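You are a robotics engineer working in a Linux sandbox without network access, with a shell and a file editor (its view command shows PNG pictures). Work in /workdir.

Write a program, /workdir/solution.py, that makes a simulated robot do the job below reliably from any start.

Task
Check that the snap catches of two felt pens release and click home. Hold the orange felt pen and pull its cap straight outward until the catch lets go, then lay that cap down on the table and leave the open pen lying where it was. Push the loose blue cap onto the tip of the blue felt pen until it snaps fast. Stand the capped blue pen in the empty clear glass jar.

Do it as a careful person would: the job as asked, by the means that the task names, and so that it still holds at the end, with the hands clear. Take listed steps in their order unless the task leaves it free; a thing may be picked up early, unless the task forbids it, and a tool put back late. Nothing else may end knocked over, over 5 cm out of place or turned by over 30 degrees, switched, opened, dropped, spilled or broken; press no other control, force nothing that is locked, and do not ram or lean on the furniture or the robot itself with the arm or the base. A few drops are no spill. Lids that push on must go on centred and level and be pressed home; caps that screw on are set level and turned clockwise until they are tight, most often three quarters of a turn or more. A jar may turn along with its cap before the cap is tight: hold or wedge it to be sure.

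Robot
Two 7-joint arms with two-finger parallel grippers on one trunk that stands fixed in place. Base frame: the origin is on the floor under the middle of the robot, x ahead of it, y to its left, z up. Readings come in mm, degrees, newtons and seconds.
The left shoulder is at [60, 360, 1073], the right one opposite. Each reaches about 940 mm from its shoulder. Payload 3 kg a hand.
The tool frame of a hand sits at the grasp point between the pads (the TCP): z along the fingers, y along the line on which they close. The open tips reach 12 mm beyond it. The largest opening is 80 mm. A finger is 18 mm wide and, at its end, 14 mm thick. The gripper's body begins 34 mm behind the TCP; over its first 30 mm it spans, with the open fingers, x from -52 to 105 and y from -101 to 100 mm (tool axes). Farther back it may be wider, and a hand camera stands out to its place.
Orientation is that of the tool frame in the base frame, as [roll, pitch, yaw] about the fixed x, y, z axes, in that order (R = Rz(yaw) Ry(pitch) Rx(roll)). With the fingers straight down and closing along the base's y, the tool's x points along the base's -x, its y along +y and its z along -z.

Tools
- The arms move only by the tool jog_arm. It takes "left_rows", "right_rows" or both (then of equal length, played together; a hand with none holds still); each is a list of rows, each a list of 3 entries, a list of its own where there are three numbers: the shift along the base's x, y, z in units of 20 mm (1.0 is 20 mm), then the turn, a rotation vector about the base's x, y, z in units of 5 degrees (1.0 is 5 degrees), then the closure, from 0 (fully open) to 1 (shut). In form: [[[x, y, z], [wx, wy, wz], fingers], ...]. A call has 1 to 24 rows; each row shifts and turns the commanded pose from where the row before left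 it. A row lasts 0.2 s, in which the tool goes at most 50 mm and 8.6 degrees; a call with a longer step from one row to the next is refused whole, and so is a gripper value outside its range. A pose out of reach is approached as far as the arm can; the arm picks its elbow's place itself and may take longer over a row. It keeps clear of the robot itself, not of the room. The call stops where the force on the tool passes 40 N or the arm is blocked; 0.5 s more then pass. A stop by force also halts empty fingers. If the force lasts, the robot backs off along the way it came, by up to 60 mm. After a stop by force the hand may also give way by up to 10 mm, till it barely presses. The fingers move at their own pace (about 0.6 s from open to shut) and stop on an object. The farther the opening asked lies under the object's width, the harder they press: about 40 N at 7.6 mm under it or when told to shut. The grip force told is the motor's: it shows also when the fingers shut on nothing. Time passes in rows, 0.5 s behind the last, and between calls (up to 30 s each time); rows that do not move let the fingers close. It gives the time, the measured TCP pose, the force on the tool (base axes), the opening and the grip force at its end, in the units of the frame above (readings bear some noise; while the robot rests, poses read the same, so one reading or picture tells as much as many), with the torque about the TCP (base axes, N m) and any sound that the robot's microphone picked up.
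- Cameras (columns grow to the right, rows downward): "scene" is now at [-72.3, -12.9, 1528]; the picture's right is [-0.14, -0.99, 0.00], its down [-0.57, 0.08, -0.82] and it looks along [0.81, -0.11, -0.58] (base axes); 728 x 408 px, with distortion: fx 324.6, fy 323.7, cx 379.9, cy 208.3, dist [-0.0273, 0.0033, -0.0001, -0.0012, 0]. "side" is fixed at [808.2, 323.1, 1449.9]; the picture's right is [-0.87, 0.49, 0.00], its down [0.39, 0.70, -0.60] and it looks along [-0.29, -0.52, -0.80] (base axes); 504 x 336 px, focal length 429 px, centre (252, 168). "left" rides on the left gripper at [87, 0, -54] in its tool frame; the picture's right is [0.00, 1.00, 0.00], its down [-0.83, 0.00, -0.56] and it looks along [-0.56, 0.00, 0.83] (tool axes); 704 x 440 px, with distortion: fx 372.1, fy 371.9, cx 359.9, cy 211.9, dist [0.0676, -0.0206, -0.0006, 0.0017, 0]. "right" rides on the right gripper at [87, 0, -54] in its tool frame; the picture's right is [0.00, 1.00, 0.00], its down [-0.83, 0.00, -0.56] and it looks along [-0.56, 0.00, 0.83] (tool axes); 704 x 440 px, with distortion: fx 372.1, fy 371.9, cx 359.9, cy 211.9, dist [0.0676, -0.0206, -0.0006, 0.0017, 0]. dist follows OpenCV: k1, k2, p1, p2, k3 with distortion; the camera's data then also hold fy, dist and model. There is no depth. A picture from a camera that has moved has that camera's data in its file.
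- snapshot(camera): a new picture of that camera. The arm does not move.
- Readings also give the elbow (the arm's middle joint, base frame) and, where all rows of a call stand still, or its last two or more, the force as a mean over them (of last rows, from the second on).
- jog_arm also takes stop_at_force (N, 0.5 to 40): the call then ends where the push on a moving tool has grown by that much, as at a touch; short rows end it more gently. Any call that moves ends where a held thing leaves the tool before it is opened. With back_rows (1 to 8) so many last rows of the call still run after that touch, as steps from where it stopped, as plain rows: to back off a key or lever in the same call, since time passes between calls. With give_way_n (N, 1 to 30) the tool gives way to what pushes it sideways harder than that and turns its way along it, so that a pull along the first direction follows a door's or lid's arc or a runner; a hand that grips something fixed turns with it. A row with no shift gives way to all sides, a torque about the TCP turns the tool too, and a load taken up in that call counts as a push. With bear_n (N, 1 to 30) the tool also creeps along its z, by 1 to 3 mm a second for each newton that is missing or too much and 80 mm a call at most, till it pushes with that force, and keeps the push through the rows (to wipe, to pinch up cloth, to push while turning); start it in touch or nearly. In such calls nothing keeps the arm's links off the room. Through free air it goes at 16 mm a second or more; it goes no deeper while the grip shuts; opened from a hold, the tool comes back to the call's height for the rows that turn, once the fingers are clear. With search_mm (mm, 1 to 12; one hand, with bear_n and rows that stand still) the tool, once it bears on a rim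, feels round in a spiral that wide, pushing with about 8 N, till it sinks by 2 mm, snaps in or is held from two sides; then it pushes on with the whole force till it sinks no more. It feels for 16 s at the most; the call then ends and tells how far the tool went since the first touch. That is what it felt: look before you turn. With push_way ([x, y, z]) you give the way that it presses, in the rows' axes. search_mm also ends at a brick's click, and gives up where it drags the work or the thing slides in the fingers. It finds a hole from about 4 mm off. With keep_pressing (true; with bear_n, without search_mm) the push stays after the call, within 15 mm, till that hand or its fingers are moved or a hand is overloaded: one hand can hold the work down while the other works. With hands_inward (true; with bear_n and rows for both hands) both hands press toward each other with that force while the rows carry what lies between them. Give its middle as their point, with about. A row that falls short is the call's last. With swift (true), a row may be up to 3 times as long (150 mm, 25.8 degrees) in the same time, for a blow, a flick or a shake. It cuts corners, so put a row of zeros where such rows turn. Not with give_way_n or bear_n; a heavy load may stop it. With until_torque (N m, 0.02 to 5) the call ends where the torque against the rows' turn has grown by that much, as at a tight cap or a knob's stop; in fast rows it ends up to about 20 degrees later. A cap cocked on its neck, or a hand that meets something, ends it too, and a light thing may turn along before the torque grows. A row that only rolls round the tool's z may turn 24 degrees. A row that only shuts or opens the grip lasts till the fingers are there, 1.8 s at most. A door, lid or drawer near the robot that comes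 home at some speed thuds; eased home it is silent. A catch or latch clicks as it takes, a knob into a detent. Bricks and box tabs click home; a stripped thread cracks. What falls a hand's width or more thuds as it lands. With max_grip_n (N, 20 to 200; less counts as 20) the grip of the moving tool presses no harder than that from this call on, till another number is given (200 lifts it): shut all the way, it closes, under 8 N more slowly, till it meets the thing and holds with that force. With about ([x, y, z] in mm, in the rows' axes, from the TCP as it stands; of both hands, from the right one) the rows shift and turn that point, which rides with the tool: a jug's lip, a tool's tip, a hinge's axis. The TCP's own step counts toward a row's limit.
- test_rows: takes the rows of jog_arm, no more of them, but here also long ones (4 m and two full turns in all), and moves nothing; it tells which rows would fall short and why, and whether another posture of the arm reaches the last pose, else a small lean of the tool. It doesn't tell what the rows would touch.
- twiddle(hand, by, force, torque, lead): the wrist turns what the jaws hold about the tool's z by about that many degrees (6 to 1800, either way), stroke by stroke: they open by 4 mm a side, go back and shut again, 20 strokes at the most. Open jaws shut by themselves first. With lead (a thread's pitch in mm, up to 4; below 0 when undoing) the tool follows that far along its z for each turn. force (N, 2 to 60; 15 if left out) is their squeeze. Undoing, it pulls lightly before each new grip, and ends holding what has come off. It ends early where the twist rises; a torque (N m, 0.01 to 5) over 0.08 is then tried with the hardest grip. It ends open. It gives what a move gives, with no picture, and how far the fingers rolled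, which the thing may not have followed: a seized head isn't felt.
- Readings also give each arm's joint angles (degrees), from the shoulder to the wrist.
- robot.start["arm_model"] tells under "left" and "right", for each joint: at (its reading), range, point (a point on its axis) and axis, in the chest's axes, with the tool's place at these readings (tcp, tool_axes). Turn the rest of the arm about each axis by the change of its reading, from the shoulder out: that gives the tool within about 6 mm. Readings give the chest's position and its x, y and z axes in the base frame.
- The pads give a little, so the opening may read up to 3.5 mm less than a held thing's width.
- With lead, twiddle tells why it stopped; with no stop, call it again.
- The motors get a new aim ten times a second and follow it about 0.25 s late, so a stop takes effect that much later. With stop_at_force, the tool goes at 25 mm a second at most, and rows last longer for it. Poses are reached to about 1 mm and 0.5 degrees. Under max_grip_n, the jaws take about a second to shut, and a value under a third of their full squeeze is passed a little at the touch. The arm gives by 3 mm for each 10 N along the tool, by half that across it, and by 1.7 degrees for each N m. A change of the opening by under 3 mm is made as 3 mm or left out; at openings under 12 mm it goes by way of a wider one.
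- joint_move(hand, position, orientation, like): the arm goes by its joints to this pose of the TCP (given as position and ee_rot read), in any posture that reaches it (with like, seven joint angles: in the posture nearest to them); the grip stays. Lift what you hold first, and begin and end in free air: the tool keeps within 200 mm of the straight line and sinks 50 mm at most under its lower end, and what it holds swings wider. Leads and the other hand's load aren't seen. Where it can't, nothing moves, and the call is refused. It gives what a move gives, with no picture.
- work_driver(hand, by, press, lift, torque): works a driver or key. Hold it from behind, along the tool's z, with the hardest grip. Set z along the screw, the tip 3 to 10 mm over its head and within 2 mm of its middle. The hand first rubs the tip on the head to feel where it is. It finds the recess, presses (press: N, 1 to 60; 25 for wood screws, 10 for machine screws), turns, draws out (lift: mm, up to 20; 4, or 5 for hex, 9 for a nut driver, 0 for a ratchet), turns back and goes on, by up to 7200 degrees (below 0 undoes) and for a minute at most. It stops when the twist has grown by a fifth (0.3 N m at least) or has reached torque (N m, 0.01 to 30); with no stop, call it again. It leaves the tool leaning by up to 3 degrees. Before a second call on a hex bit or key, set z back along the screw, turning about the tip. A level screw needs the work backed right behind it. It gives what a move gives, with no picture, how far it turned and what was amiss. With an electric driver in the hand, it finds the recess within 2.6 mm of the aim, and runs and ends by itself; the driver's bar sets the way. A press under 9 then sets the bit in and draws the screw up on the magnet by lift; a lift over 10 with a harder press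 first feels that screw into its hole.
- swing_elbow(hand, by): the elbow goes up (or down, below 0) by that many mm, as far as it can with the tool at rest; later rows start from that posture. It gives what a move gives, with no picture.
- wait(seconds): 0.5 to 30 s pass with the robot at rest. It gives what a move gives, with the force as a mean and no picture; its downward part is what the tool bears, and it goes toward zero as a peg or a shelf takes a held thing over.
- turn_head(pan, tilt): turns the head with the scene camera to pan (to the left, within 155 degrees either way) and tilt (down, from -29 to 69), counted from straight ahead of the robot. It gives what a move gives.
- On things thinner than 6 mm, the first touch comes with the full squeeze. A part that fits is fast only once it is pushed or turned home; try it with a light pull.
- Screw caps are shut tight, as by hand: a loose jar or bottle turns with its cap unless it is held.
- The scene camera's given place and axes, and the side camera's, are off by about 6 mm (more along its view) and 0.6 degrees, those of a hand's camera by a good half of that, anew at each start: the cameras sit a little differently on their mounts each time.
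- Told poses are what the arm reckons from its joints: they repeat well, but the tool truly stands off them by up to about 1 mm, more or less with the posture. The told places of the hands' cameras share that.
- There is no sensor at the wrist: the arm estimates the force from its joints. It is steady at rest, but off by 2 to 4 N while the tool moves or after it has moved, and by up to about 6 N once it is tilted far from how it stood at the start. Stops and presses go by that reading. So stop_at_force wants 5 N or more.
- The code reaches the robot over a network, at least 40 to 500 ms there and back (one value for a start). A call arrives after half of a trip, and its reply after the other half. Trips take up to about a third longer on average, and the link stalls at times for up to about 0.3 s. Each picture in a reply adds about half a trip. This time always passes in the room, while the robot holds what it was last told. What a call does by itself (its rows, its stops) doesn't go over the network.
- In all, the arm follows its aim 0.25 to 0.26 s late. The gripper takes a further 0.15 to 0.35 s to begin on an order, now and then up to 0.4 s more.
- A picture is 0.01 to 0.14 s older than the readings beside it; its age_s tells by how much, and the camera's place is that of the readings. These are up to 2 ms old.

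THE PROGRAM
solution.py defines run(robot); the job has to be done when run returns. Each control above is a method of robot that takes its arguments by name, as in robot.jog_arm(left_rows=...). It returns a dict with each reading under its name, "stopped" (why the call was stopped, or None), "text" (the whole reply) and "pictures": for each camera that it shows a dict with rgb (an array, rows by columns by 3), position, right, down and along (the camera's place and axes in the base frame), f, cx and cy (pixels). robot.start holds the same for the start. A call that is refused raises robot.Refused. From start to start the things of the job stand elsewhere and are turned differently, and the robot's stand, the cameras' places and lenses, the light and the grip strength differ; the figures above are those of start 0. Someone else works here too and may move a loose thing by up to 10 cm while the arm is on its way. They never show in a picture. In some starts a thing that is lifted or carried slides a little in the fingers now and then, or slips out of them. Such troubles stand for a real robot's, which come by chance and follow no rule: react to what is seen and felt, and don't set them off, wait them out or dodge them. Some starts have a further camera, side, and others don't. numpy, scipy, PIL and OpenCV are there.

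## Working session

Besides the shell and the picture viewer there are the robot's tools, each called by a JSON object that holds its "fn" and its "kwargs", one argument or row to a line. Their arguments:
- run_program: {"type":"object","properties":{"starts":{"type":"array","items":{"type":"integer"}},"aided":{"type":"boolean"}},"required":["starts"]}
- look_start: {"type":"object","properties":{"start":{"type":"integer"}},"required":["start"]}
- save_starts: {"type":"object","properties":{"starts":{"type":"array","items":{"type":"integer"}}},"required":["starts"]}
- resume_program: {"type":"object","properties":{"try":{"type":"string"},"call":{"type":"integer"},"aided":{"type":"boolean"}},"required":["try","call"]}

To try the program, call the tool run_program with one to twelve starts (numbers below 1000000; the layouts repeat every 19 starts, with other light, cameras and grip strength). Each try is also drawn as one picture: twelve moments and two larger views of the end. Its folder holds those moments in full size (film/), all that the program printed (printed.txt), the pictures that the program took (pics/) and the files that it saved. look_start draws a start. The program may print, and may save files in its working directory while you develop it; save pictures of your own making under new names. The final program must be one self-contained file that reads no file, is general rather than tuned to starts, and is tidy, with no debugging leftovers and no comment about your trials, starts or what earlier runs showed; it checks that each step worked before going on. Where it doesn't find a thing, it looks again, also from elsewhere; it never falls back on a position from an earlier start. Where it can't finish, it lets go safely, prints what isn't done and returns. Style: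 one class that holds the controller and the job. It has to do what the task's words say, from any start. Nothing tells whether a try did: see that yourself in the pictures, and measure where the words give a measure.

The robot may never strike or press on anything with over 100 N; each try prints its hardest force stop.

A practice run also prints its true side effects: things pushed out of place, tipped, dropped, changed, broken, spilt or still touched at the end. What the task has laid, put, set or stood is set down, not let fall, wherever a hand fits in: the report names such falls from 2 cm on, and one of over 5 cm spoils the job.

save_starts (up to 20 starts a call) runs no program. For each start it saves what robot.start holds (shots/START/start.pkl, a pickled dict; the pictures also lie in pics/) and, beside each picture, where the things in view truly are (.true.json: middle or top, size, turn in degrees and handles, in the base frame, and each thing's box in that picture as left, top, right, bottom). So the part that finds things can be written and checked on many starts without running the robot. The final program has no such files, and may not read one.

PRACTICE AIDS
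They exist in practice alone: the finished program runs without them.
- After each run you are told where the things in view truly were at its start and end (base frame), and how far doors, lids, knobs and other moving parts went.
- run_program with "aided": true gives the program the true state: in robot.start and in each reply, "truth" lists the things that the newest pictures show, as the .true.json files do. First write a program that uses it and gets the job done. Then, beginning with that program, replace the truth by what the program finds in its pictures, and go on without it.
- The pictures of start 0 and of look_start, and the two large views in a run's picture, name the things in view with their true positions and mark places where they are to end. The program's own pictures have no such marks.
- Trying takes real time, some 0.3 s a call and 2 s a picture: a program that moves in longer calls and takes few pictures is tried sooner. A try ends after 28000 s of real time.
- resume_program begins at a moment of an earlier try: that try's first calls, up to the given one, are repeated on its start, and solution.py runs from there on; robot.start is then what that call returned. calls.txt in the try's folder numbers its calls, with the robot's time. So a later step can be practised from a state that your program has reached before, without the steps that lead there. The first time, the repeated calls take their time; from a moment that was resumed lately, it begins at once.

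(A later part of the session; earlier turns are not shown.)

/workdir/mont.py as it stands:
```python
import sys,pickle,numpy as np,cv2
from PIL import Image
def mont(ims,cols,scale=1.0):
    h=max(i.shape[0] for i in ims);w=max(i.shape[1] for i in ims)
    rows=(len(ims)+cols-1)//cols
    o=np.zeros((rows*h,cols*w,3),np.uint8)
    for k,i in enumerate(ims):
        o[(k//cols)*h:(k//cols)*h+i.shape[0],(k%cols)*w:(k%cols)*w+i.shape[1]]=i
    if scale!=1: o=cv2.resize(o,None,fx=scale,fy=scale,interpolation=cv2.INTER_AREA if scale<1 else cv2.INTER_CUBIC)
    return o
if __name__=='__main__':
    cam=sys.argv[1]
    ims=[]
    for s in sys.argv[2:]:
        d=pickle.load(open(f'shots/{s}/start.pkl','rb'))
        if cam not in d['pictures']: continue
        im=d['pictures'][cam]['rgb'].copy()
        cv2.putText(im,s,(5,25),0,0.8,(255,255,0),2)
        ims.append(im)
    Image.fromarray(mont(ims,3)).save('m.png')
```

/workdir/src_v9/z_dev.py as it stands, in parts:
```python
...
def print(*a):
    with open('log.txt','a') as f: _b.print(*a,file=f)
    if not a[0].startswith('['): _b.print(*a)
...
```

View /workdir/runs/037_start210/film.png

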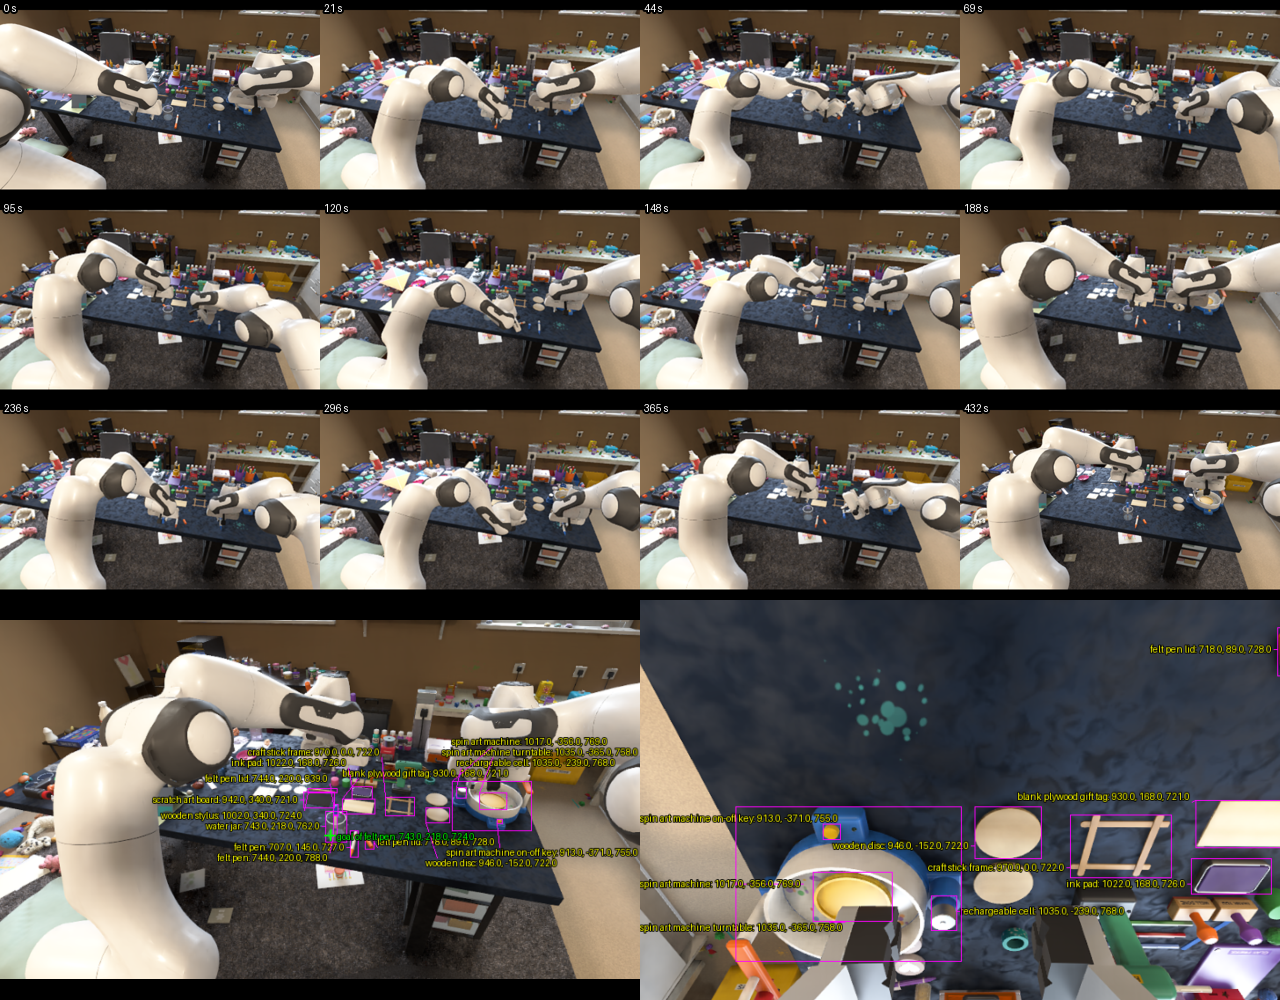

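{"fn": "run_program", "kwargs": {
  "starts": [212,213,214,215,216,217,218,1000,2024,31337,55555,987654]
}}

```text
start 212: the program ran to its end; ended at 212 s after 178 calls; force stops 0; side effects: none; picture: runs/038_start212/film.png
truly, at the start (base frame, mm): felt pen middle [716.0, 97.0, 727.0], turned -90.0 degrees; felt pen middle [716.0, -200.0, 727.0], turned -90.0 degrees; water jar top [845.0, -199.0, 724.0], turned -135.0 degrees; felt pen lid middle [665.0, 94.0, 728.0], turned -90.0 degrees; felt pen lid middle [700.0, -130.0, 739.0], turned -90.0 degrees; water jar middle [845.0, -199.0, 762.0], turned -135.0 degrees
truly, at the end (base frame, mm): felt pen middle [715.0, 98.0, 727.0], turned -87.0 degrees; felt pen middle [843.0, -201.0, 788.0], turned 44.0 degrees; water jar top [845.0, -199.0, 724.0], turned -135.0 degrees; felt pen lid middle [843.0, -201.0, 840.0], turned -93.0 degrees; water jar middle [845.0, -199.0, 762.0], turned -135.0 degrees; felt pen lid middle [697.0, -5.0, 728.0], turned -30.0 degrees; wooden disc middle [946.0, -202.0, 722.0], turned -90.0 degrees; blank plywood gift tag middle [930.0, 118.0, 721.0], turned -90.0 degrees; scratch art board middle [942.0, 290.0, 721.0], turned -90.0 degrees; spin art machine on-off key middle [913.0, -421.0, 755.0], slid to -0.0 (shut 0.0, open 4.0); rechargeable cell middle [1035.0, -289.0, 768.0], turned -90.0 degrees; craft stick frame middle [970.0, -50.0, 722.0], turned -90.0 degrees; wooden stylus middle [1002.0, 290.0, 724.0], turned -90.0 degrees; ink pad middle [1022.0, 118.0, 726.0], turned -90.0 degrees; glue gun trigger middle [1075.0, -75.0, 812.0], slid to -0.0 (shut 0.0, open 8.0); wooden disc middle [1046.0, -202.0, 722.0], turned -90.0 degrees
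truly, parts that move: spin art machine on-off key slides from 0 (shut) to 4 (open) mm: -0 at the start, -0 to -0 on the way, -0 at the end; glue gun on-off key slides from 0 (shut) to 4 (open) mm: -0 at the start, -0 to -0 on the way, -0 at the end; spin art machine turntable turns from 0 (shut) to 360 (open) degrees: 0 at the start, 0 to 0 on the way, 0 at the end; glue gun trigger slides from 0 (shut) to 8 (open) mm: -0 at the start, -0 to -0 on the way, -0 at the end; spin art machine paint arm turns from 0 (shut) to 90 (open) degrees: 0 at the start, 0 to 0 on the way, 0 at the end
The job is done.

start 213: the program ran to its end; ended at 225 s after 172 calls; force stops 0; side effects: none; picture: runs/038_start213/film.png
truly, at the start (base frame, mm): felt pen middle [716.0, 97.0, 727.0], turned -90.0 degrees; felt pen middle [716.0, -200.0, 727.0], turned -90.0 degrees; water jar top [832.0, -90.0, 724.0], turned 62.0 degrees; felt pen lid middle [665.0, 94.0, 728.0], turned -90.0 degrees; felt pen lid middle [700.0, -130.0, 739.0], turned -90.0 degrees; water jar middle [832.0, -90.0, 762.0], turned 62.0 degrees; blank plywood gift tag middle [930.0, 118.0, 721.0], turned -90.0 degrees
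truly, at the end (base frame, mm): felt pen middle [715.0, 98.0, 727.0], turned -87.0 degrees; felt pen middle [827.0, -91.0, 788.0], turned 80.0 degrees; water jar top [832.0, -90.0, 724.0], turned 62.0 degrees; felt pen lid middle [826.0, -91.0, 840.0], turned -83.0 degrees; felt pen lid middle [697.0, -5.0, 728.0], turned -30.0 degrees; water jar middle [832.0, -90.0, 762.0], turned 62.0 degrees; blank plywood gift tag middle [930.0, 118.0, 721.0], turned -90.0 degrees; wooden disc middle [946.0, -202.0, 722.0], turned -90.0 degrees
truly, parts that move: spin art machine on-off key slides from 0 (shut) to 4 (open) mm: -0 at the start, -0 to -0 on the way, -0 at the end; glue gun on-off key slides from 0 (shut) to 4 (open) mm: -0 at the start, -0 to -0 on the way, -0 at the end; spin art machine turntable turns from 0 (shut) to 360 (open) degrees: 0 at the start, 0 to 0 on the way, 0 at the end; glue gun trigger slides from 0 (shut) to 8 (open) mm: -0 at the start, -0 to -0 on the way, -0 at the end
The job is done.

start 214: the program ran to its end; ended at 225 s after 187 calls; force stops 0; side effects: none; picture: runs/038_start214/film.png
truly, at the start (base frame, mm): felt pen middle [716.0, 147.0, 727.0], turned -90.0 degrees; felt pen middle [716.0, -150.0, 727.0], turned -90.0 degrees; water jar top [822.0, 60.0, 724.0], turned -42.0 degrees; felt pen lid middle [665.0, 144.0, 728.0], turned -90.0 degrees; water jar middle [822.0, 60.0, 762.0], turned -42.0 degrees; felt pen lid middle [700.0, -80.0, 739.0], turned -90.0 degrees; blank plywood gift tag middle [930.0, 168.0, 721.0], turned -90.0 degrees; scratch art board middle [942.0, 340.0, 721.0], turned -90.0 degrees
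truly, at the end (base frame, mm): felt pen middle [715.0, 146.0, 727.0], turned -87.0 degrees; felt pen middle [818.0, 61.0, 788.0], turned -92.0 degrees; water jar top [822.0, 60.0, 724.0], turned -42.0 degrees; felt pen lid middle [818.0, 61.0, 840.0], turned -94.0 degrees; felt pen lid middle [698.0, -16.0, 728.0], turned -1.0 degrees; water jar middle [822.0, 60.0, 762.0], turned -42.0 degrees; wooden disc middle [946.0, -152.0, 722.0], turned -90.0 degrees; blank plywood gift tag middle [930.0, 168.0, 721.0], turned -90.0 degrees; spin art machine on-off key middle [913.0, -371.0, 755.0], slid to -0.0 (shut 0.0, open 4.0); craft stick frame middle [970.0, 0.0, 722.0], turned -90.0 degrees
truly, parts that move: spin art machine on-off key slides from 0 (shut) to 4 (open) mm: -0 at the start, -0 to -0 on the way, -0 at the end; glue gun trigger slides from 0 (shut) to 8 (open) mm: -0 at the start, -0 to -0 on the way, -0 at the end; glue gun on-off key slides from 0 (shut) to 4 (open) mm: -0 at the start, -0 to -0 on the way, -0 at the end; spin art machine turntable turns from 0 (shut) to 360 (open) degrees: 0 at the start, 0 to 0 on the way, 0 at the end; spin art machine paint arm turns from 0 (shut) to 90 (open) degrees: 0 at the start, 0 to 0 on the way, 0 at the end
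Setback: the blue cap slipped out of the left hand.
The job is done.

start 215: the program ran to its end; ended at 208 s after 153 calls; force stops 0; side effects: none; picture: runs/038_start215/film.png
truly, at the start (base frame, mm): felt pen middle [716.0, 147.0, 727.0], turned -90.0 degrees; felt pen middle [716.0, -150.0, 727.0], turned -90.0 degrees; water jar top [814.0, 17.0, 724.0], turned -39.0 degrees; felt pen lid middle [665.0, 144.0, 728.0], turned -90.0 degrees; felt pen lid middle [700.0, -80.0, 739.0], turned -90.0 degrees; spin art machine on-off key middle [913.0, -371.0, 755.0], slid to -0.0 (shut 0.0, open 4.0); water jar middle [814.0, 17.0, 762.0], turned -39.0 degrees
truly, at the end (base frame, mm): felt pen middle [714.0, 145.0, 727.0], turned -87.0 degrees; felt pen middle [809.0, 17.0, 788.0], turned -61.0 degrees; water jar top [814.0, 17.0, 724.0], turned -39.0 degrees; felt pen lid middle [809.0, 17.0, 840.0], turned -71.0 degrees; felt pen lid middle [695.0, -14.0, 728.0], turned -30.0 degrees; water jar middle [814.0, 17.0, 762.0], turned -39.0 degrees; blank plywood gift tag middle [930.0, 168.0, 721.0], turned -90.0 degrees; wooden disc middle [946.0, -152.0, 722.0], turned -90.0 degrees; craft stick frame middle [970.0, 0.0, 722.0], turned -90.0 degrees; spin art machine on-off key middle [913.0, -371.0, 755.0], slid to -0.0 (shut 0.0, open 4.0)
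truly, parts that move: spin art machine on-off key slides from 0 (shut) to 4 (open) mm: -0 at the start, -0 to -0 on the way, -0 at the end; spin art machine turntable turns from 0 (shut) to 360 (open) degrees: 0 at the start, 0 to 0 on the way, 0 at the end; glue gun trigger slides from 0 (shut) to 8 (open) mm: -0 at the start, -0 to -0 on the way, -0 at the end; glue gun on-off key slides from 0 (shut) to 4 (open) mm: -0 at the start, -0 to -0 on the way, -0 at the end; spin art machine paint arm turns from 0 (shut) to 90 (open) degrees: 0 at the start, 0 to 0 on the way, 0 at the end
The job is done.

start 216: the program ran to its end; ended at 172 s after 144 calls; force stops 0; side effects: none; picture: runs/038_start216/film.png
truly, at the start (base frame, mm): felt pen middle [716.0, 146.0, 727.0], turned -90.0 degrees; felt pen middle [716.0, -150.0, 727.0], turned -90.0 degrees; water jar top [772.0, -63.0, 724.0], turned 65.0 degrees; felt pen lid middle [665.0, 144.0, 728.0], turned -90.0 degrees; felt pen lid middle [700.0, -80.0, 739.0], turned -90.0 degrees; water jar middle [772.0, -63.0, 762.0], turned 65.0 degrees; spin art machine on-off key middle [913.0, -371.0, 755.0], slid to -0.0 (shut 0.0, open 4.0)
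truly, at the end (base frame, mm): felt pen middle [714.0, 146.0, 727.0], turned -87.0 degrees; felt pen middle [771.0, -62.0, 788.0], turned -111.0 degrees; water jar top [772.0, -63.0, 724.0], turned 65.0 degrees; felt pen lid middle [771.0, -62.0, 840.0], turned -109.0 degrees; felt pen lid middle [676.0, 24.0, 728.0], turned 2.0 degrees; water jar middle [772.0, -63.0, 762.0], turned 65.0 degrees; blank plywood gift tag middle [930.0, 168.0, 721.0], turned -90.0 degrees; wooden disc middle [946.0, -152.0, 722.0], turned -90.0 degrees
truly, parts that move: spin art machine on-off key slides from 0 (shut) to 4 (open) mm: -0 at the start, -0 to -0 on the way, -0 at the end; glue gun on-off key slides from 0 (shut) to 4 (open) mm: -0 at the start, -0 to -0 on the way, -0 at the end; spin art machine turntable turns from 0 (shut) to 360 (open) degrees: 0 at the start, 0 to 0 on the way, 0 at the end; glue gun trigger slides from 0 (shut) to 8 (open) mm: -0 at the start, -0 to -0 on the way, -0 at the end; spin art machine paint arm turns from 0 (shut) to 90 (open) degrees: 0 at the start, 0 to 0 on the way, 0 at the end; spin art machine red paint pump slides from 0 (shut) to 4 (open) mm: -0 at the start, -0 to -0 on the way, -0 at the end
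The job is done.

start 217: the program ran to its end; ended at 170 s after 143 calls; force stops 0; side effects: none; picture: runs/038_start217/film.png
truly, at the start (base frame, mm): felt pen middle [666.0, 147.0, 727.0], turned -90.0 degrees; felt pen middle [666.0, -150.0, 727.0], turned -90.0 degrees; water jar top [698.0, 12.0, 724.0], turned -19.0 degrees; felt pen lid middle [615.0, 144.0, 728.0], turned -90.0 degrees; felt pen lid middle [650.0, -80.0, 739.0], turned -90.0 degrees; water jar middle [698.0, 12.0, 762.0], turned -19.0 degrees
truly, at the end (base frame, mm): felt pen middle [665.0, 148.0, 727.0], turned -87.0 degrees; felt pen middle [700.0, 14.0, 788.0], turned -160.0 degrees; water jar top [698.0, 12.0, 724.0], turned -19.0 degrees; felt pen lid middle [700.0, 13.0, 840.0], turned 147.0 degrees; felt pen lid middle [628.0, 85.0, 728.0], turned -90.0 degrees; water jar middle [698.0, 12.0, 762.0], turned -19.0 degrees; blank plywood gift tag middle [880.0, 168.0, 721.0], turned -90.0 degrees; wooden disc middle [896.0, -152.0, 722.0], turned -90.0 degrees; spin art machine on-off key middle [863.0, -371.0, 755.0], slid to -0.0 (shut 0.0, open 4.0)
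truly, parts that move: spin art machine turntable turns from 0 (shut) to 360 (open) degrees: 0 at the start, 0 to 0 on the way, 0 at the end; glue gun on-off key slides from 0 (shut) to 4 (open) mm: -0 at the start, -0 to -0 on the way, -0 at the end; spin art machine on-off key slides from 0 (shut) to 4 (open) mm: -0 at the start, -0 to -0 on the way, -0 at the end
The job is done.

start 218: the program ran to its end; ended at 896 s after 671 calls; force stops 0; side effects: felt pen/cap on the floor; picture: runs/038_start218/film.png
truly, at the start (base frame, mm): felt pen middle [666.0, 146.0, 727.0], turned -90.0 degrees; felt pen middle [666.0, -150.0, 727.0], turned -90.0 degrees; water jar top [788.0, 45.0, 724.0], turned 91.0 degrees; felt pen lid middle [615.0, 144.0, 728.0], turned -90.0 degrees; felt pen lid middle [650.0, -80.0, 739.0], turned -90.0 degrees; water jar middle [788.0, 45.0, 762.0], turned 91.0 degrees; spin art machine on-off key middle [863.0, -371.0, 755.0], slid to -0.0 (shut 0.0, open 4.0)
truly, at the end (base frame, mm): felt pen middle [664.0, 146.0, 727.0], turned -87.0 degrees; felt pen middle [666.0, -150.0, 727.0], turned -90.0 degrees; water jar top [788.0, 45.0, 724.0], turned 91.0 degrees; felt pen lid middle [668.0, 26.0, 728.0], turned 60.0 degrees
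truly, parts that move: spin art machine on-off key slides from 0 (shut) to 4 (open) mm: -0 at the start, -0 to -0 on the way, -0 at the end; spin art machine turntable turns from 0 (shut) to 360 (open) degrees: 0 at the start, 0 to 0 on the way, 0 at the end; glue gun on-off key slides from 0 (shut) to 4 (open) mm: -0 at the start, -0 to -0 on the way, -0 at the end; glue gun trigger slides from 0 (shut) to 8 (open) mm: -0 at the start, -0 to -0 on the way, -0 at the end
Setback: the blue cap did not come to rest at the right height.
Setback: the blue cap slipped out of the left hand.
Setback: the blue cap was not found.
Setback: the blue cap was not found.
Setback: the blue cap was not found.
Setback: the blue cap was not found.
Setback: the blue cap was not found.
Setback: the blue cap was not found.
Setback: the blue cap was not found.
Setback: the blue cap was not found.
Setback: the blue cap was not found.
Setback: the blue cap was not found.
Setback: the blue cap was not found.
Setback: the blue cap was not found.
Setback: the blue cap was not found.
Setback: the blue cap was not found.
Setback: the blue cap was not found.
Setback: the blue cap was not found.
Setback: the blue cap was not found.
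Setback: the blue cap was not found.
Not done: snapping the blue cap on; standing the blue pen in the jar.

start 1000: the program ran to its end; ended at 166 s after 143 calls; force stops 0; side effects: none; picture: runs/038_start1000/film.png
truly, at the start (base frame, mm): felt pen middle [666.0, 97.0, 727.0], turned -90.0 degrees; felt pen middle [666.0, -200.0, 727.0], turned -90.0 degrees; water jar top [762.0, -84.0, 724.0], turned 102.0 degrees; felt pen lid middle [650.0, -130.0, 739.0], turned -90.0 degrees; felt pen lid middle [615.0, 94.0, 728.0], turned -90.0 degrees; scratch art board middle [892.0, 290.0, 721.0], turned -90.0 degrees; water jar middle [762.0, -84.0, 762.0], turned 102.0 degrees; blank plywood gift tag middle [880.0, 118.0, 721.0], turned -90.0 degrees; spin art machine on-off key middle [863.0, -421.0, 755.0], slid to -0.0 (shut 0.0, open 4.0); wooden stylus middle [952.0, 290.0, 724.0], turned -90.0 degrees; fish picture disc middle [940.0, 390.0, 721.0], turned -90.0 degrees; wet plaster plaque middle [884.0, 534.0, 724.0], turned -90.0 degrees; rainbow picture disc middle [940.0, 462.0, 721.0], turned -90.0 degrees; wooden disc middle [896.0, -202.0, 722.0], turned -90.0 degrees
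truly, at the end (base frame, mm): felt pen middle [665.0, 96.0, 727.0], turned -87.0 degrees; felt pen middle [760.0, -82.0, 788.0], turned -85.0 degrees; water jar top [762.0, -84.0, 724.0], turned 102.0 degrees; felt pen lid middle [760.0, -82.0, 840.0], turned -98.0 degrees; felt pen lid middle [666.0, 27.0, 728.0], turned -89.0 degrees; water jar middle [762.0, -84.0, 762.0], turned 102.0 degrees; blank plywood gift tag middle [880.0, 118.0, 721.0], turned -90.0 degrees; wooden disc middle [896.0, -202.0, 722.0], turned -90.0 degrees
truly, parts that move: spin art machine on-off key slides from 0 (shut) to 4 (open) mm: -0 at the start, -0 to -0 on the way, -0 at the end; glue gun trigger slides from 0 (shut) to 8 (open) mm: -0 at the start, -0 to -0 on the way, -0 at the end; glue gun on-off key slides from 0 (shut) to 4 (open) mm: -0 at the start, -0 to -0 on the way, -0 at the end; spin art machine turntable turns from 0 (shut) to 360 (open) degrees: 0 at the start, 0 to 0 on the way, 0 at the end; spin art machine paint arm turns from 0 (shut) to 90 (open) degrees: 0 at the start, 0 to 0 on the way, 0 at the end; spin art machine red paint pump slides from 0 (shut) to 4 (open) mm: -0 at the start, -0 to -0 on the way, -0 at the end
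The job is done.

start 2024: the program ran to its end; ended at 435 s after 403 calls; force stops 1, the hardest at 40 N; side effects: none; picture: runs/038_start2024/film.png
truly, at the start (base frame, mm): felt pen middle [666.0, 196.0, 727.0], turned -90.0 degrees; felt pen middle [666.0, -100.0, 727.0], turned -90.0 degrees; water jar top [681.0, 110.0, 724.0], turned -145.0 degrees; felt pen lid middle [650.0, -30.0, 739.0], turned -90.0 degrees; felt pen lid middle [615.0, 194.0, 728.0], turned -90.0 degrees; spin art machine on-off key middle [863.0, -321.0, 755.0], slid to -0.0 (shut 0.0, open 4.0); water jar middle [681.0, 110.0, 762.0], turned -145.0 degrees; wooden disc middle [896.0, -102.0, 722.0], turned -90.0 degrees; rechargeable cell middle [985.0, -189.0, 768.0], turned -90.0 degrees; spin art machine turntable middle [985.0, -315.0, 758.0], turned to 0.0 degrees (shut 0.0, open 360.0); spin art machine middle [967.0, -306.0, 769.0], turned -90.0 degrees
truly, at the end (base frame, mm): felt pen middle [675.0, 197.0, 727.0], turned -87.0 degrees; felt pen middle [680.0, 109.0, 788.0], turned -86.0 degrees; water jar top [681.0, 110.0, 724.0], turned -145.0 degrees; felt pen lid middle [680.0, 109.0, 840.0], turned -128.0 degrees; felt pen lid middle [670.0, 257.0, 728.0], turned 120.0 degrees; water jar middle [681.0, 110.0, 762.0], turned -145.0 degrees; spin art machine on-off key middle [863.0, -321.0, 755.0], slid to -0.0 (shut 0.0, open 4.0); blank plywood gift tag middle [880.0, 218.0, 721.0], turned -90.0 degrees; wooden disc middle [896.0, -102.0, 722.0], turned -90.0 degrees; rechargeable cell middle [985.0, -189.0, 768.0], turned -90.0 degrees; scratch art board middle [892.0, 390.0, 721.0], turned -90.0 degrees; ink pad middle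 [972.0, 218.0, 726.0], turned -90.0 degrees; craft stick frame middle [920.0, 50.0, 722.0], turned -90.0 degrees; spin art machine turntable middle [985.0, -315.0, 758.0], turned to 0.0 degrees (shut 0.0, open 360.0); spin art machine middle [967.0, -306.0, 769.0], turned -90.0 degrees; wooden stylus middle [952.0, 390.0, 724.0], turned -90.0 degrees
truly, parts that move: spin art machine on-off key slides from 0 (shut) to 4 (open) mm: -0 at the start, -0 to -0 on the way, -0 at the end; spin art machine turntable turns from 0 (shut) to 360 (open) degrees: 0 at the start, 0 to 0 on the way, 0 at the end; glue gun on-off key slides from 0 (shut) to 4 (open) mm: -0 at the start, -0 to -0 on the way, -0 at the end; glue gun trigger slides from 0 (shut) to 8 (open) mm: -0 at the start, -0 to -0 on the way, -0 at the end; spin art machine paint arm turns from 0 (shut) to 90 (open) degrees: 0 at the start, 0 to 0 on the way, 0 at the end
Setback: the left arm stopped: stopped in row 1 (left hand): the force on the tool passed its limit at 40 N (the readings are from after the stop); the commanded pose is now the measured one.
Setback: the blue cap was not found.
Setback: the blue cap was not found.
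Setback: the blue cap was not found.
Setback: the blue cap was not found.
Setback: the blue cap was not found.
The job is done.

start 31337: the program ran to its end; ended at 226 s after 164 calls; force stops 0; side effects: none; picture: runs/038_start31337/film.png
truly, at the start (base frame, mm): felt pen middle [716.0, 146.0, 727.0], turned -90.0 degrees; felt pen middle [716.0, -150.0, 727.0], turned -90.0 degrees; water jar top [814.0, 17.0, 724.0], turned -39.0 degrees; felt pen lid middle [665.0, 144.0, 728.0], turned -90.0 degrees; felt pen lid middle [700.0, -80.0, 739.0], turned -90.0 degrees; water jar middle [814.0, 17.0, 762.0], turned -39.0 degrees; blank plywood gift tag middle [930.0, 168.0, 721.0], turned -90.0 degrees; scratch art board middle [942.0, 340.0, 721.0], turned -90.0 degrees
truly, at the end (base frame, mm): felt pen middle [716.0, 145.0, 727.0], turned -87.0 degrees; felt pen middle [812.0, 19.0, 788.0], turned -78.0 degrees; water jar top [814.0, 17.0, 724.0], turned -39.0 degrees; felt pen lid middle [811.0, 20.0, 840.0], turned -86.0 degrees; felt pen lid middle [686.0, -9.0, 728.0], turned 152.0 degrees; water jar middle [814.0, 17.0, 762.0], turned -39.0 degrees; blank plywood gift tag middle [930.0, 168.0, 721.0], turned -90.0 degrees; wooden disc middle [946.0, -152.0, 722.0], turned -90.0 degrees
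truly, parts that move: spin art machine on-off key slides from 0 (shut) to 4 (open) mm: -0 at the start, -0 to -0 on the way, -0 at the end; glue gun on-off key slides from 0 (shut) to 4 (open) mm: -0 at the start, -0 to -0 on the way, -0 at the end; spin art machine turntable turns from 0 (shut) to 360 (open) degrees: 0 at the start, 0 to 0 on the way, 0 at the end; spin art machine paint arm turns from 0 (shut) to 90 (open) degrees: 0 at the start, 0 to 0 on the way, 0 at the end; glue gun trigger slides from 0 (shut) to 8 (open) mm: -0 at the start, -0 to -0 on the way, -0 at the end
Setback: the blue pen slipped out of the right hand.
The job is done.

start 55555: the program ran to its end; ended at 166 s after 141 calls; force stops 0; side effects: none; picture: runs/038_start55555/film.png
truly, at the start (base frame, mm): felt pen middle [666.0, 196.0, 727.0], turned -90.0 degrees; felt pen middle [666.0, -100.0, 727.0], turned -90.0 degrees; water jar top [743.0, 112.0, 724.0], turned -105.0 degrees; felt pen lid middle [615.0, 194.0, 728.0], turned -90.0 degrees; felt pen lid middle [650.0, -30.0, 739.0], turned -90.0 degrees; water jar middle [743.0, 112.0, 762.0], turned -105.0 degrees
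truly, at the end (base frame, mm): felt pen middle [664.0, 196.0, 727.0], turned -87.0 degrees; felt pen middle [745.0, 116.0, 788.0], turned 140.0 degrees; water jar top [743.0, 112.0, 724.0], turned -105.0 degrees; felt pen lid middle [744.0, 116.0, 840.0], turned 156.0 degrees; water jar middle [743.0, 112.0, 762.0], turned -105.0 degrees; felt pen lid middle [665.0, 32.0, 728.0], turned 2.0 degrees; blank plywood gift tag middle [880.0, 218.0, 721.0], turned -90.0 degrees; wooden disc middle [896.0, -102.0, 722.0], turned -90.0 degrees; spin art machine on-off key middle [863.0, -321.0, 755.0], slid to -0.0 (shut 0.0, open 4.0)
truly, parts that move: spin art machine on-off key slides from 0 (shut) to 4 (open) mm: -0 at the start, -0 to -0 on the way, -0 at the end; spin art machine turntable turns from 0 (shut) to 360 (open) degrees: 0 at the start, 0 to 0 on the way, 0 at the end; glue gun trigger slides from 0 (shut) to 8 (open) mm: -0 at the start, -0 to -0 on the way, -0 at the end; glue gun on-off key slides from 0 (shut) to 4 (open) mm: -0 at the start, -0 to -0 on the way, -0 at the end
The job is done.

start 987654: the program ran to its end; ended at 277 s after 187 calls; force stops 0; side effects: none; picture: runs/038_start987654/film.png
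truly, at the start (base frame, mm): felt pen middle [716.0, 96.0, 727.0], turned -90.0 degrees; felt pen middle [716.0, -200.0, 727.0], turned -90.0 degrees; water jar top [674.0, -60.0, 724.0], turned 163.0 degrees; felt pen lid middle [700.0, -130.0, 739.0], turned -90.0 degrees; water jar middle [674.0, -60.0, 762.0], turned 163.0 degrees; felt pen lid middle [665.0, 94.0, 728.0], turned -90.0 degrees
truly, at the end (base frame, mm): felt pen middle [715.0, 95.0, 727.0], turned -87.0 degrees; felt pen middle [674.0, -60.0, 788.0], turned 179.0 degrees; water jar top [674.0, -60.0, 724.0], turned 163.0 degrees; felt pen lid middle [674.0, -60.0, 840.0], turned -35.0 degrees; water jar middle [674.0, -60.0, 762.0], turned 163.0 degrees; felt pen lid middle [703.0, 25.0, 728.0], turned -59.0 degrees; wooden disc middle [946.0, -202.0, 722.0], turned -90.0 degrees; blank plywood gift tag middle [930.0, 118.0, 721.0], turned -90.0 degrees; craft stick frame middle [970.0, -50.0, 722.0], turned -90.0 degrees
truly, parts that move: spin art machine on-off key slides from 0 (shut) to 4 (open) mm: -0 at the start, -0 to -0 on the way, -0 at the end; glue gun trigger slides from 0 (shut) to 8 (open) mm: -0 at the start, -0 to -0 on the way, -0 at the end; glue gun on-off key slides from 0 (shut) to 4 (open) mm: -0 at the start, -0 to -0 on the way, -0 at the end; spin art machine turntable turns from 0 (shut) to 360 (open) degrees: 0 at the start, 0 to 0 on the way, 0 at the end
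The job is done.
```

```bash
cd /workdir; cmp solution.py clean_v9.py && echo same; for r in 218 2024; do echo == $r; ls runs/038_start$r; ls runs/038_start$r/pics | head -50 | tr '\n' ' '; echo; sed -n '64,125p' runs/038_start$r/calls.txt | awk '{printf "%s:%s:%s ",$1,$2,substr($4,1,4)}'; echo; done
```

```text
same
== 218
calls.txt
film
film.png
pics
printed.txt
solution.py
000_left.json 000_left.png 000_right.json 000_right.png 000_scene.json 000_scene.png 000_side.json 000_side.png 001_left.json 001_left.png 002_left.json 002_left.png 003_right.json 003_right.png 004_right.json 004_right.png 008_right.json 008_right.png 011_left.json 011_left.png 016_left.json 016_left.png 020_left.json 020_left.png 027_left.json 027_left.png 038_left.json 038_left.png 039_right.json 039_right.png 041_right.json 041_right.png 057_right.json 057_right.png 064_right.json 064_right.png 065_right.json 065_right.png 072_left.json 072_left.png 080_left.json 080_left.png 081_left.json 081_left.png 084_right.json 084_right.png 088_left.json 088_left.png 094_left.json 094_left.png 
64:103.4:snap 65:104.2:test 66:105.9:jog_ 67:106.3:snap 68:107.0:test 69:109.3:jog_ 70:109.7:snap 71:113.8:test 72:116.1:jog_ 73:116.6:test 74:119.9:jog_ 75:120.4:snap 76:121.3:test 77:122.7:jog_ 78:123.1:snap 79:124.6:jog_ 80:127.4:jog_ 81:129.0:jog_ 82:130.6:jog_ 83:132.4:jog_ 84:132.8:snap 85:136.7:jog_ 86:138.6:jog_ 87:140.4:jog_ 88:142.1:jog_ 89:142.6:test 90:145.0:jog_ 91:146.5:jog_ 92:148.3:jog_ 93:150.1:jog_ 94:150.6:test 95:152.6:jog_ 96:153.0:snap 97:153.8:test 98:156.2:jog_ 99:156.7:snap 100:158.9:test 101:160.7:jog_ 102:161.2:snap 103:162.0:test 104:163.7:jog_ 105:164.1:snap 106:165.3:test 107:167.2:jog_ 108:167.7:snap 109:168.4:test 110:170.4:jog_ 111:170.9:snap 112:171.9:test 113:173.7:jog_ 114:174.1:snap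 115:174.9:test 116:176.8:jog_ 117:177.2:snap 118:178.2:test 119:180.8:jog_ 120:181.3:snap 121:182.0:test 122:184.4:jog_ 123:184.9:snap 124:188.4:jog_ 125:190.2:jog_ 
== 2024
calls.txt
film
film.png
pics
printed.txt
solution.py
000_left.json 000_left.png 000_right.json 000_right.png 000_scene.json 000_scene.png 000_side.json 000_side.png 001_left.json 001_left.png 002_left.json 002_left.png 003_right.json 003_right.png 004_right.json 004_right.png 007_right.json 007_right.png 011_left.json 011_left.png 016_left.json 016_left.png 019_left.json 019_left.png 026_left.json 026_left.png 036_left.json 036_left.png 037_right.json 037_right.png 039_right.json 039_right.png 053_left.json 053_left.png 060_left.json 060_left.png 061_left.json 061_left.png 066_right.json 066_right.png 073_right.json 073_right.png 074_right.json 074_right.png 082_left.json 082_left.png 086_left.json 086_left.png 093_left.json 093_left.png 
64:78.5:test 65:83.9:jog_ 66:84.6:jog_ 67:84.7:test 68:88.1:jog_ 69:88.1:snap 70:88.6:test 71:89.6:jog_ 72:89.7:snap 73:90.6:jog_ 74:92.9:jog_ 75:93.9:jog_ 76:95.1:jog_ 77:96.4:jog_ 78:96.5:snap 79:97.0:test 80:102.4:jog_ 81:106.0:jog_ 82:106.0:snap 83:107.2:jog_ 84:108.9:jog_ 85:111.4:jog_ 86:112.6:jog_ 87:114.2:jog_ 88:114.2:snap 89:114.4:snap 90:114.7:test 91:116.8:jog_ 92:116.9:snap 93:117.1:test 94:119.0:jog_ 95:119.0:snap 96:122.7:test 97:124.7:jog_ 98:124.7:test 99:126.7:jog_ 100:126.7:snap 101:127.1:test 102:128.0:jog_ 103:128.1:snap 104:129.0:jog_ 105:131.4:jog_ 106:132.3:jog_ 107:133.6:jog_ 108:139.1:jog_ 109:140.5:jog_ 110:141.9:jog_ 111:142.1:test 112:144.5:jog_ 113:144.5:snap 114:144.7:test 115:146.7:jog_ 116:146.7:snap 117:148.7:test 118:150.0:jog_ 119:150.1:snap 120:150.3:test 121:151.6:jog_ 122:151.7:snap 123:152.3:test 124:153.9:jog_ 125:153.9:snap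 
```

```bash
cd /workdir; cat > q12.py <<'E'
import glob,sys,cv2,numpy as np
from PIL import Image
from mont import mont
run,a,b,cols,sc=sys.argv[1],int(sys.argv[2]),int(sys.argv[3]),int(sys.argv[4]),float(sys.argv[5])
fs=[f for f in sorted(glob.glob(f'runs/{run}/pics/*.png')) if not f.split('/')[-1].startswith('000')]
calls=[l.split()[0] for l in open(f'runs/{run}/calls.txt') if 'snapshot' in l]
ims=[]
for f,c in zip(fs,calls):
    if a<=int(c)<=b:
        im=np.array(Image.open(f).convert('RGB')); cv2.putText(im,f'#{c} '+f.split('/')[-1],(5,25),0,0.9,(255,255,0),2); ims.append(im)
print(len(fs),len(calls),len(ims))
Image.fromarray(mont(ims,cols,sc)).save('m.png')
E
python3 q12.py 038_start218 74 105 3 0.6
```

```text
203 203 7
```

View /workdir/m.png

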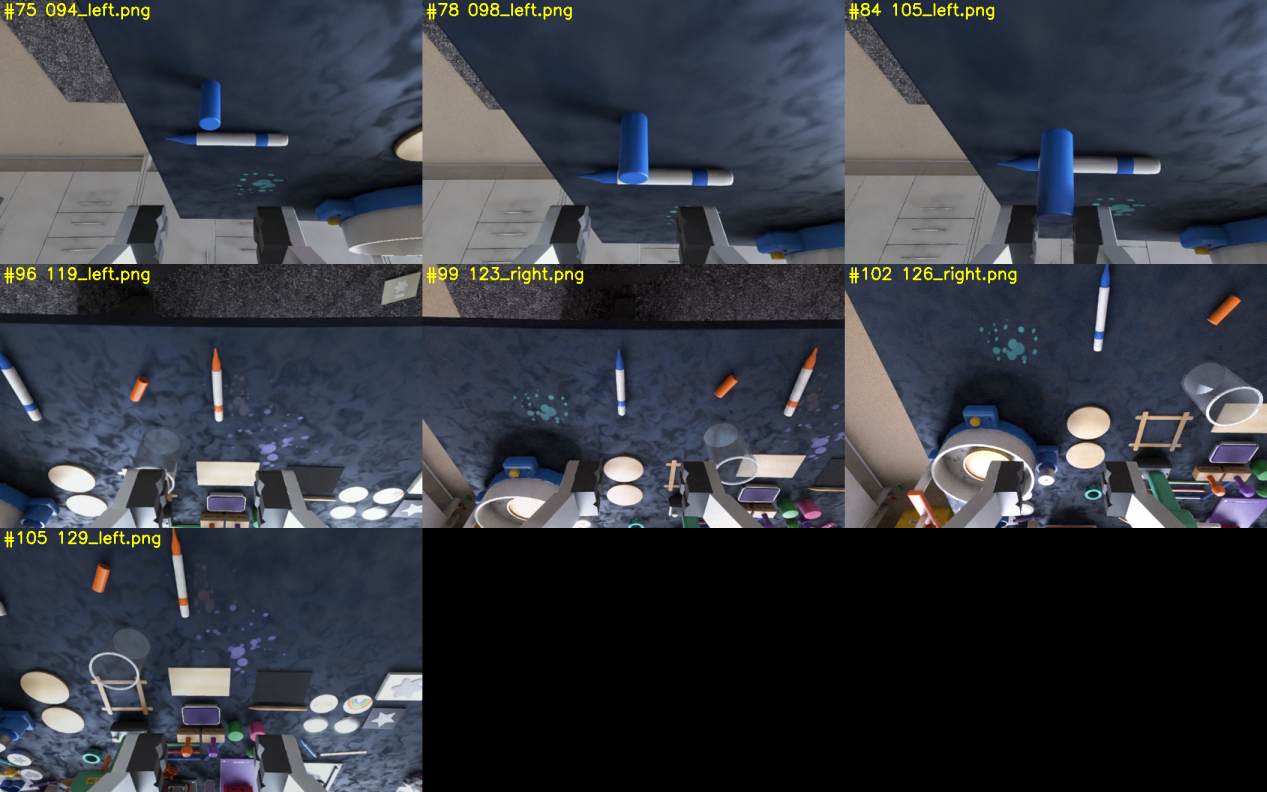

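```bash
cd /workdir; python3 q12.py 038_start2024 99 132 3 0.6; awk '$4=="snapshot"{printf "%s ",$1}' runs/038_start2024/calls.txt
```

```text
112 112 9
1 2 3 4 7 10 14 17 23 31 32 34 45 51 52 56 62 63 69 72 78 82 88 89 92 95 100 103 113 116 119 122 125 128 131 134 137 140 145 148 151 154 157 160 163 166 169 172 177 180 183 186 189 192 195 198 201 204 209 212 215 218 221 224 227 230 233 236 241 244 247 250 253 256 259 262 265 268 273 276 279 282 285 288 294 295 301 307 308 312 315 321 326 329 335 336 344 345 347 364 365 367 374 379 381 383 385 391 394 397 400 403 
```

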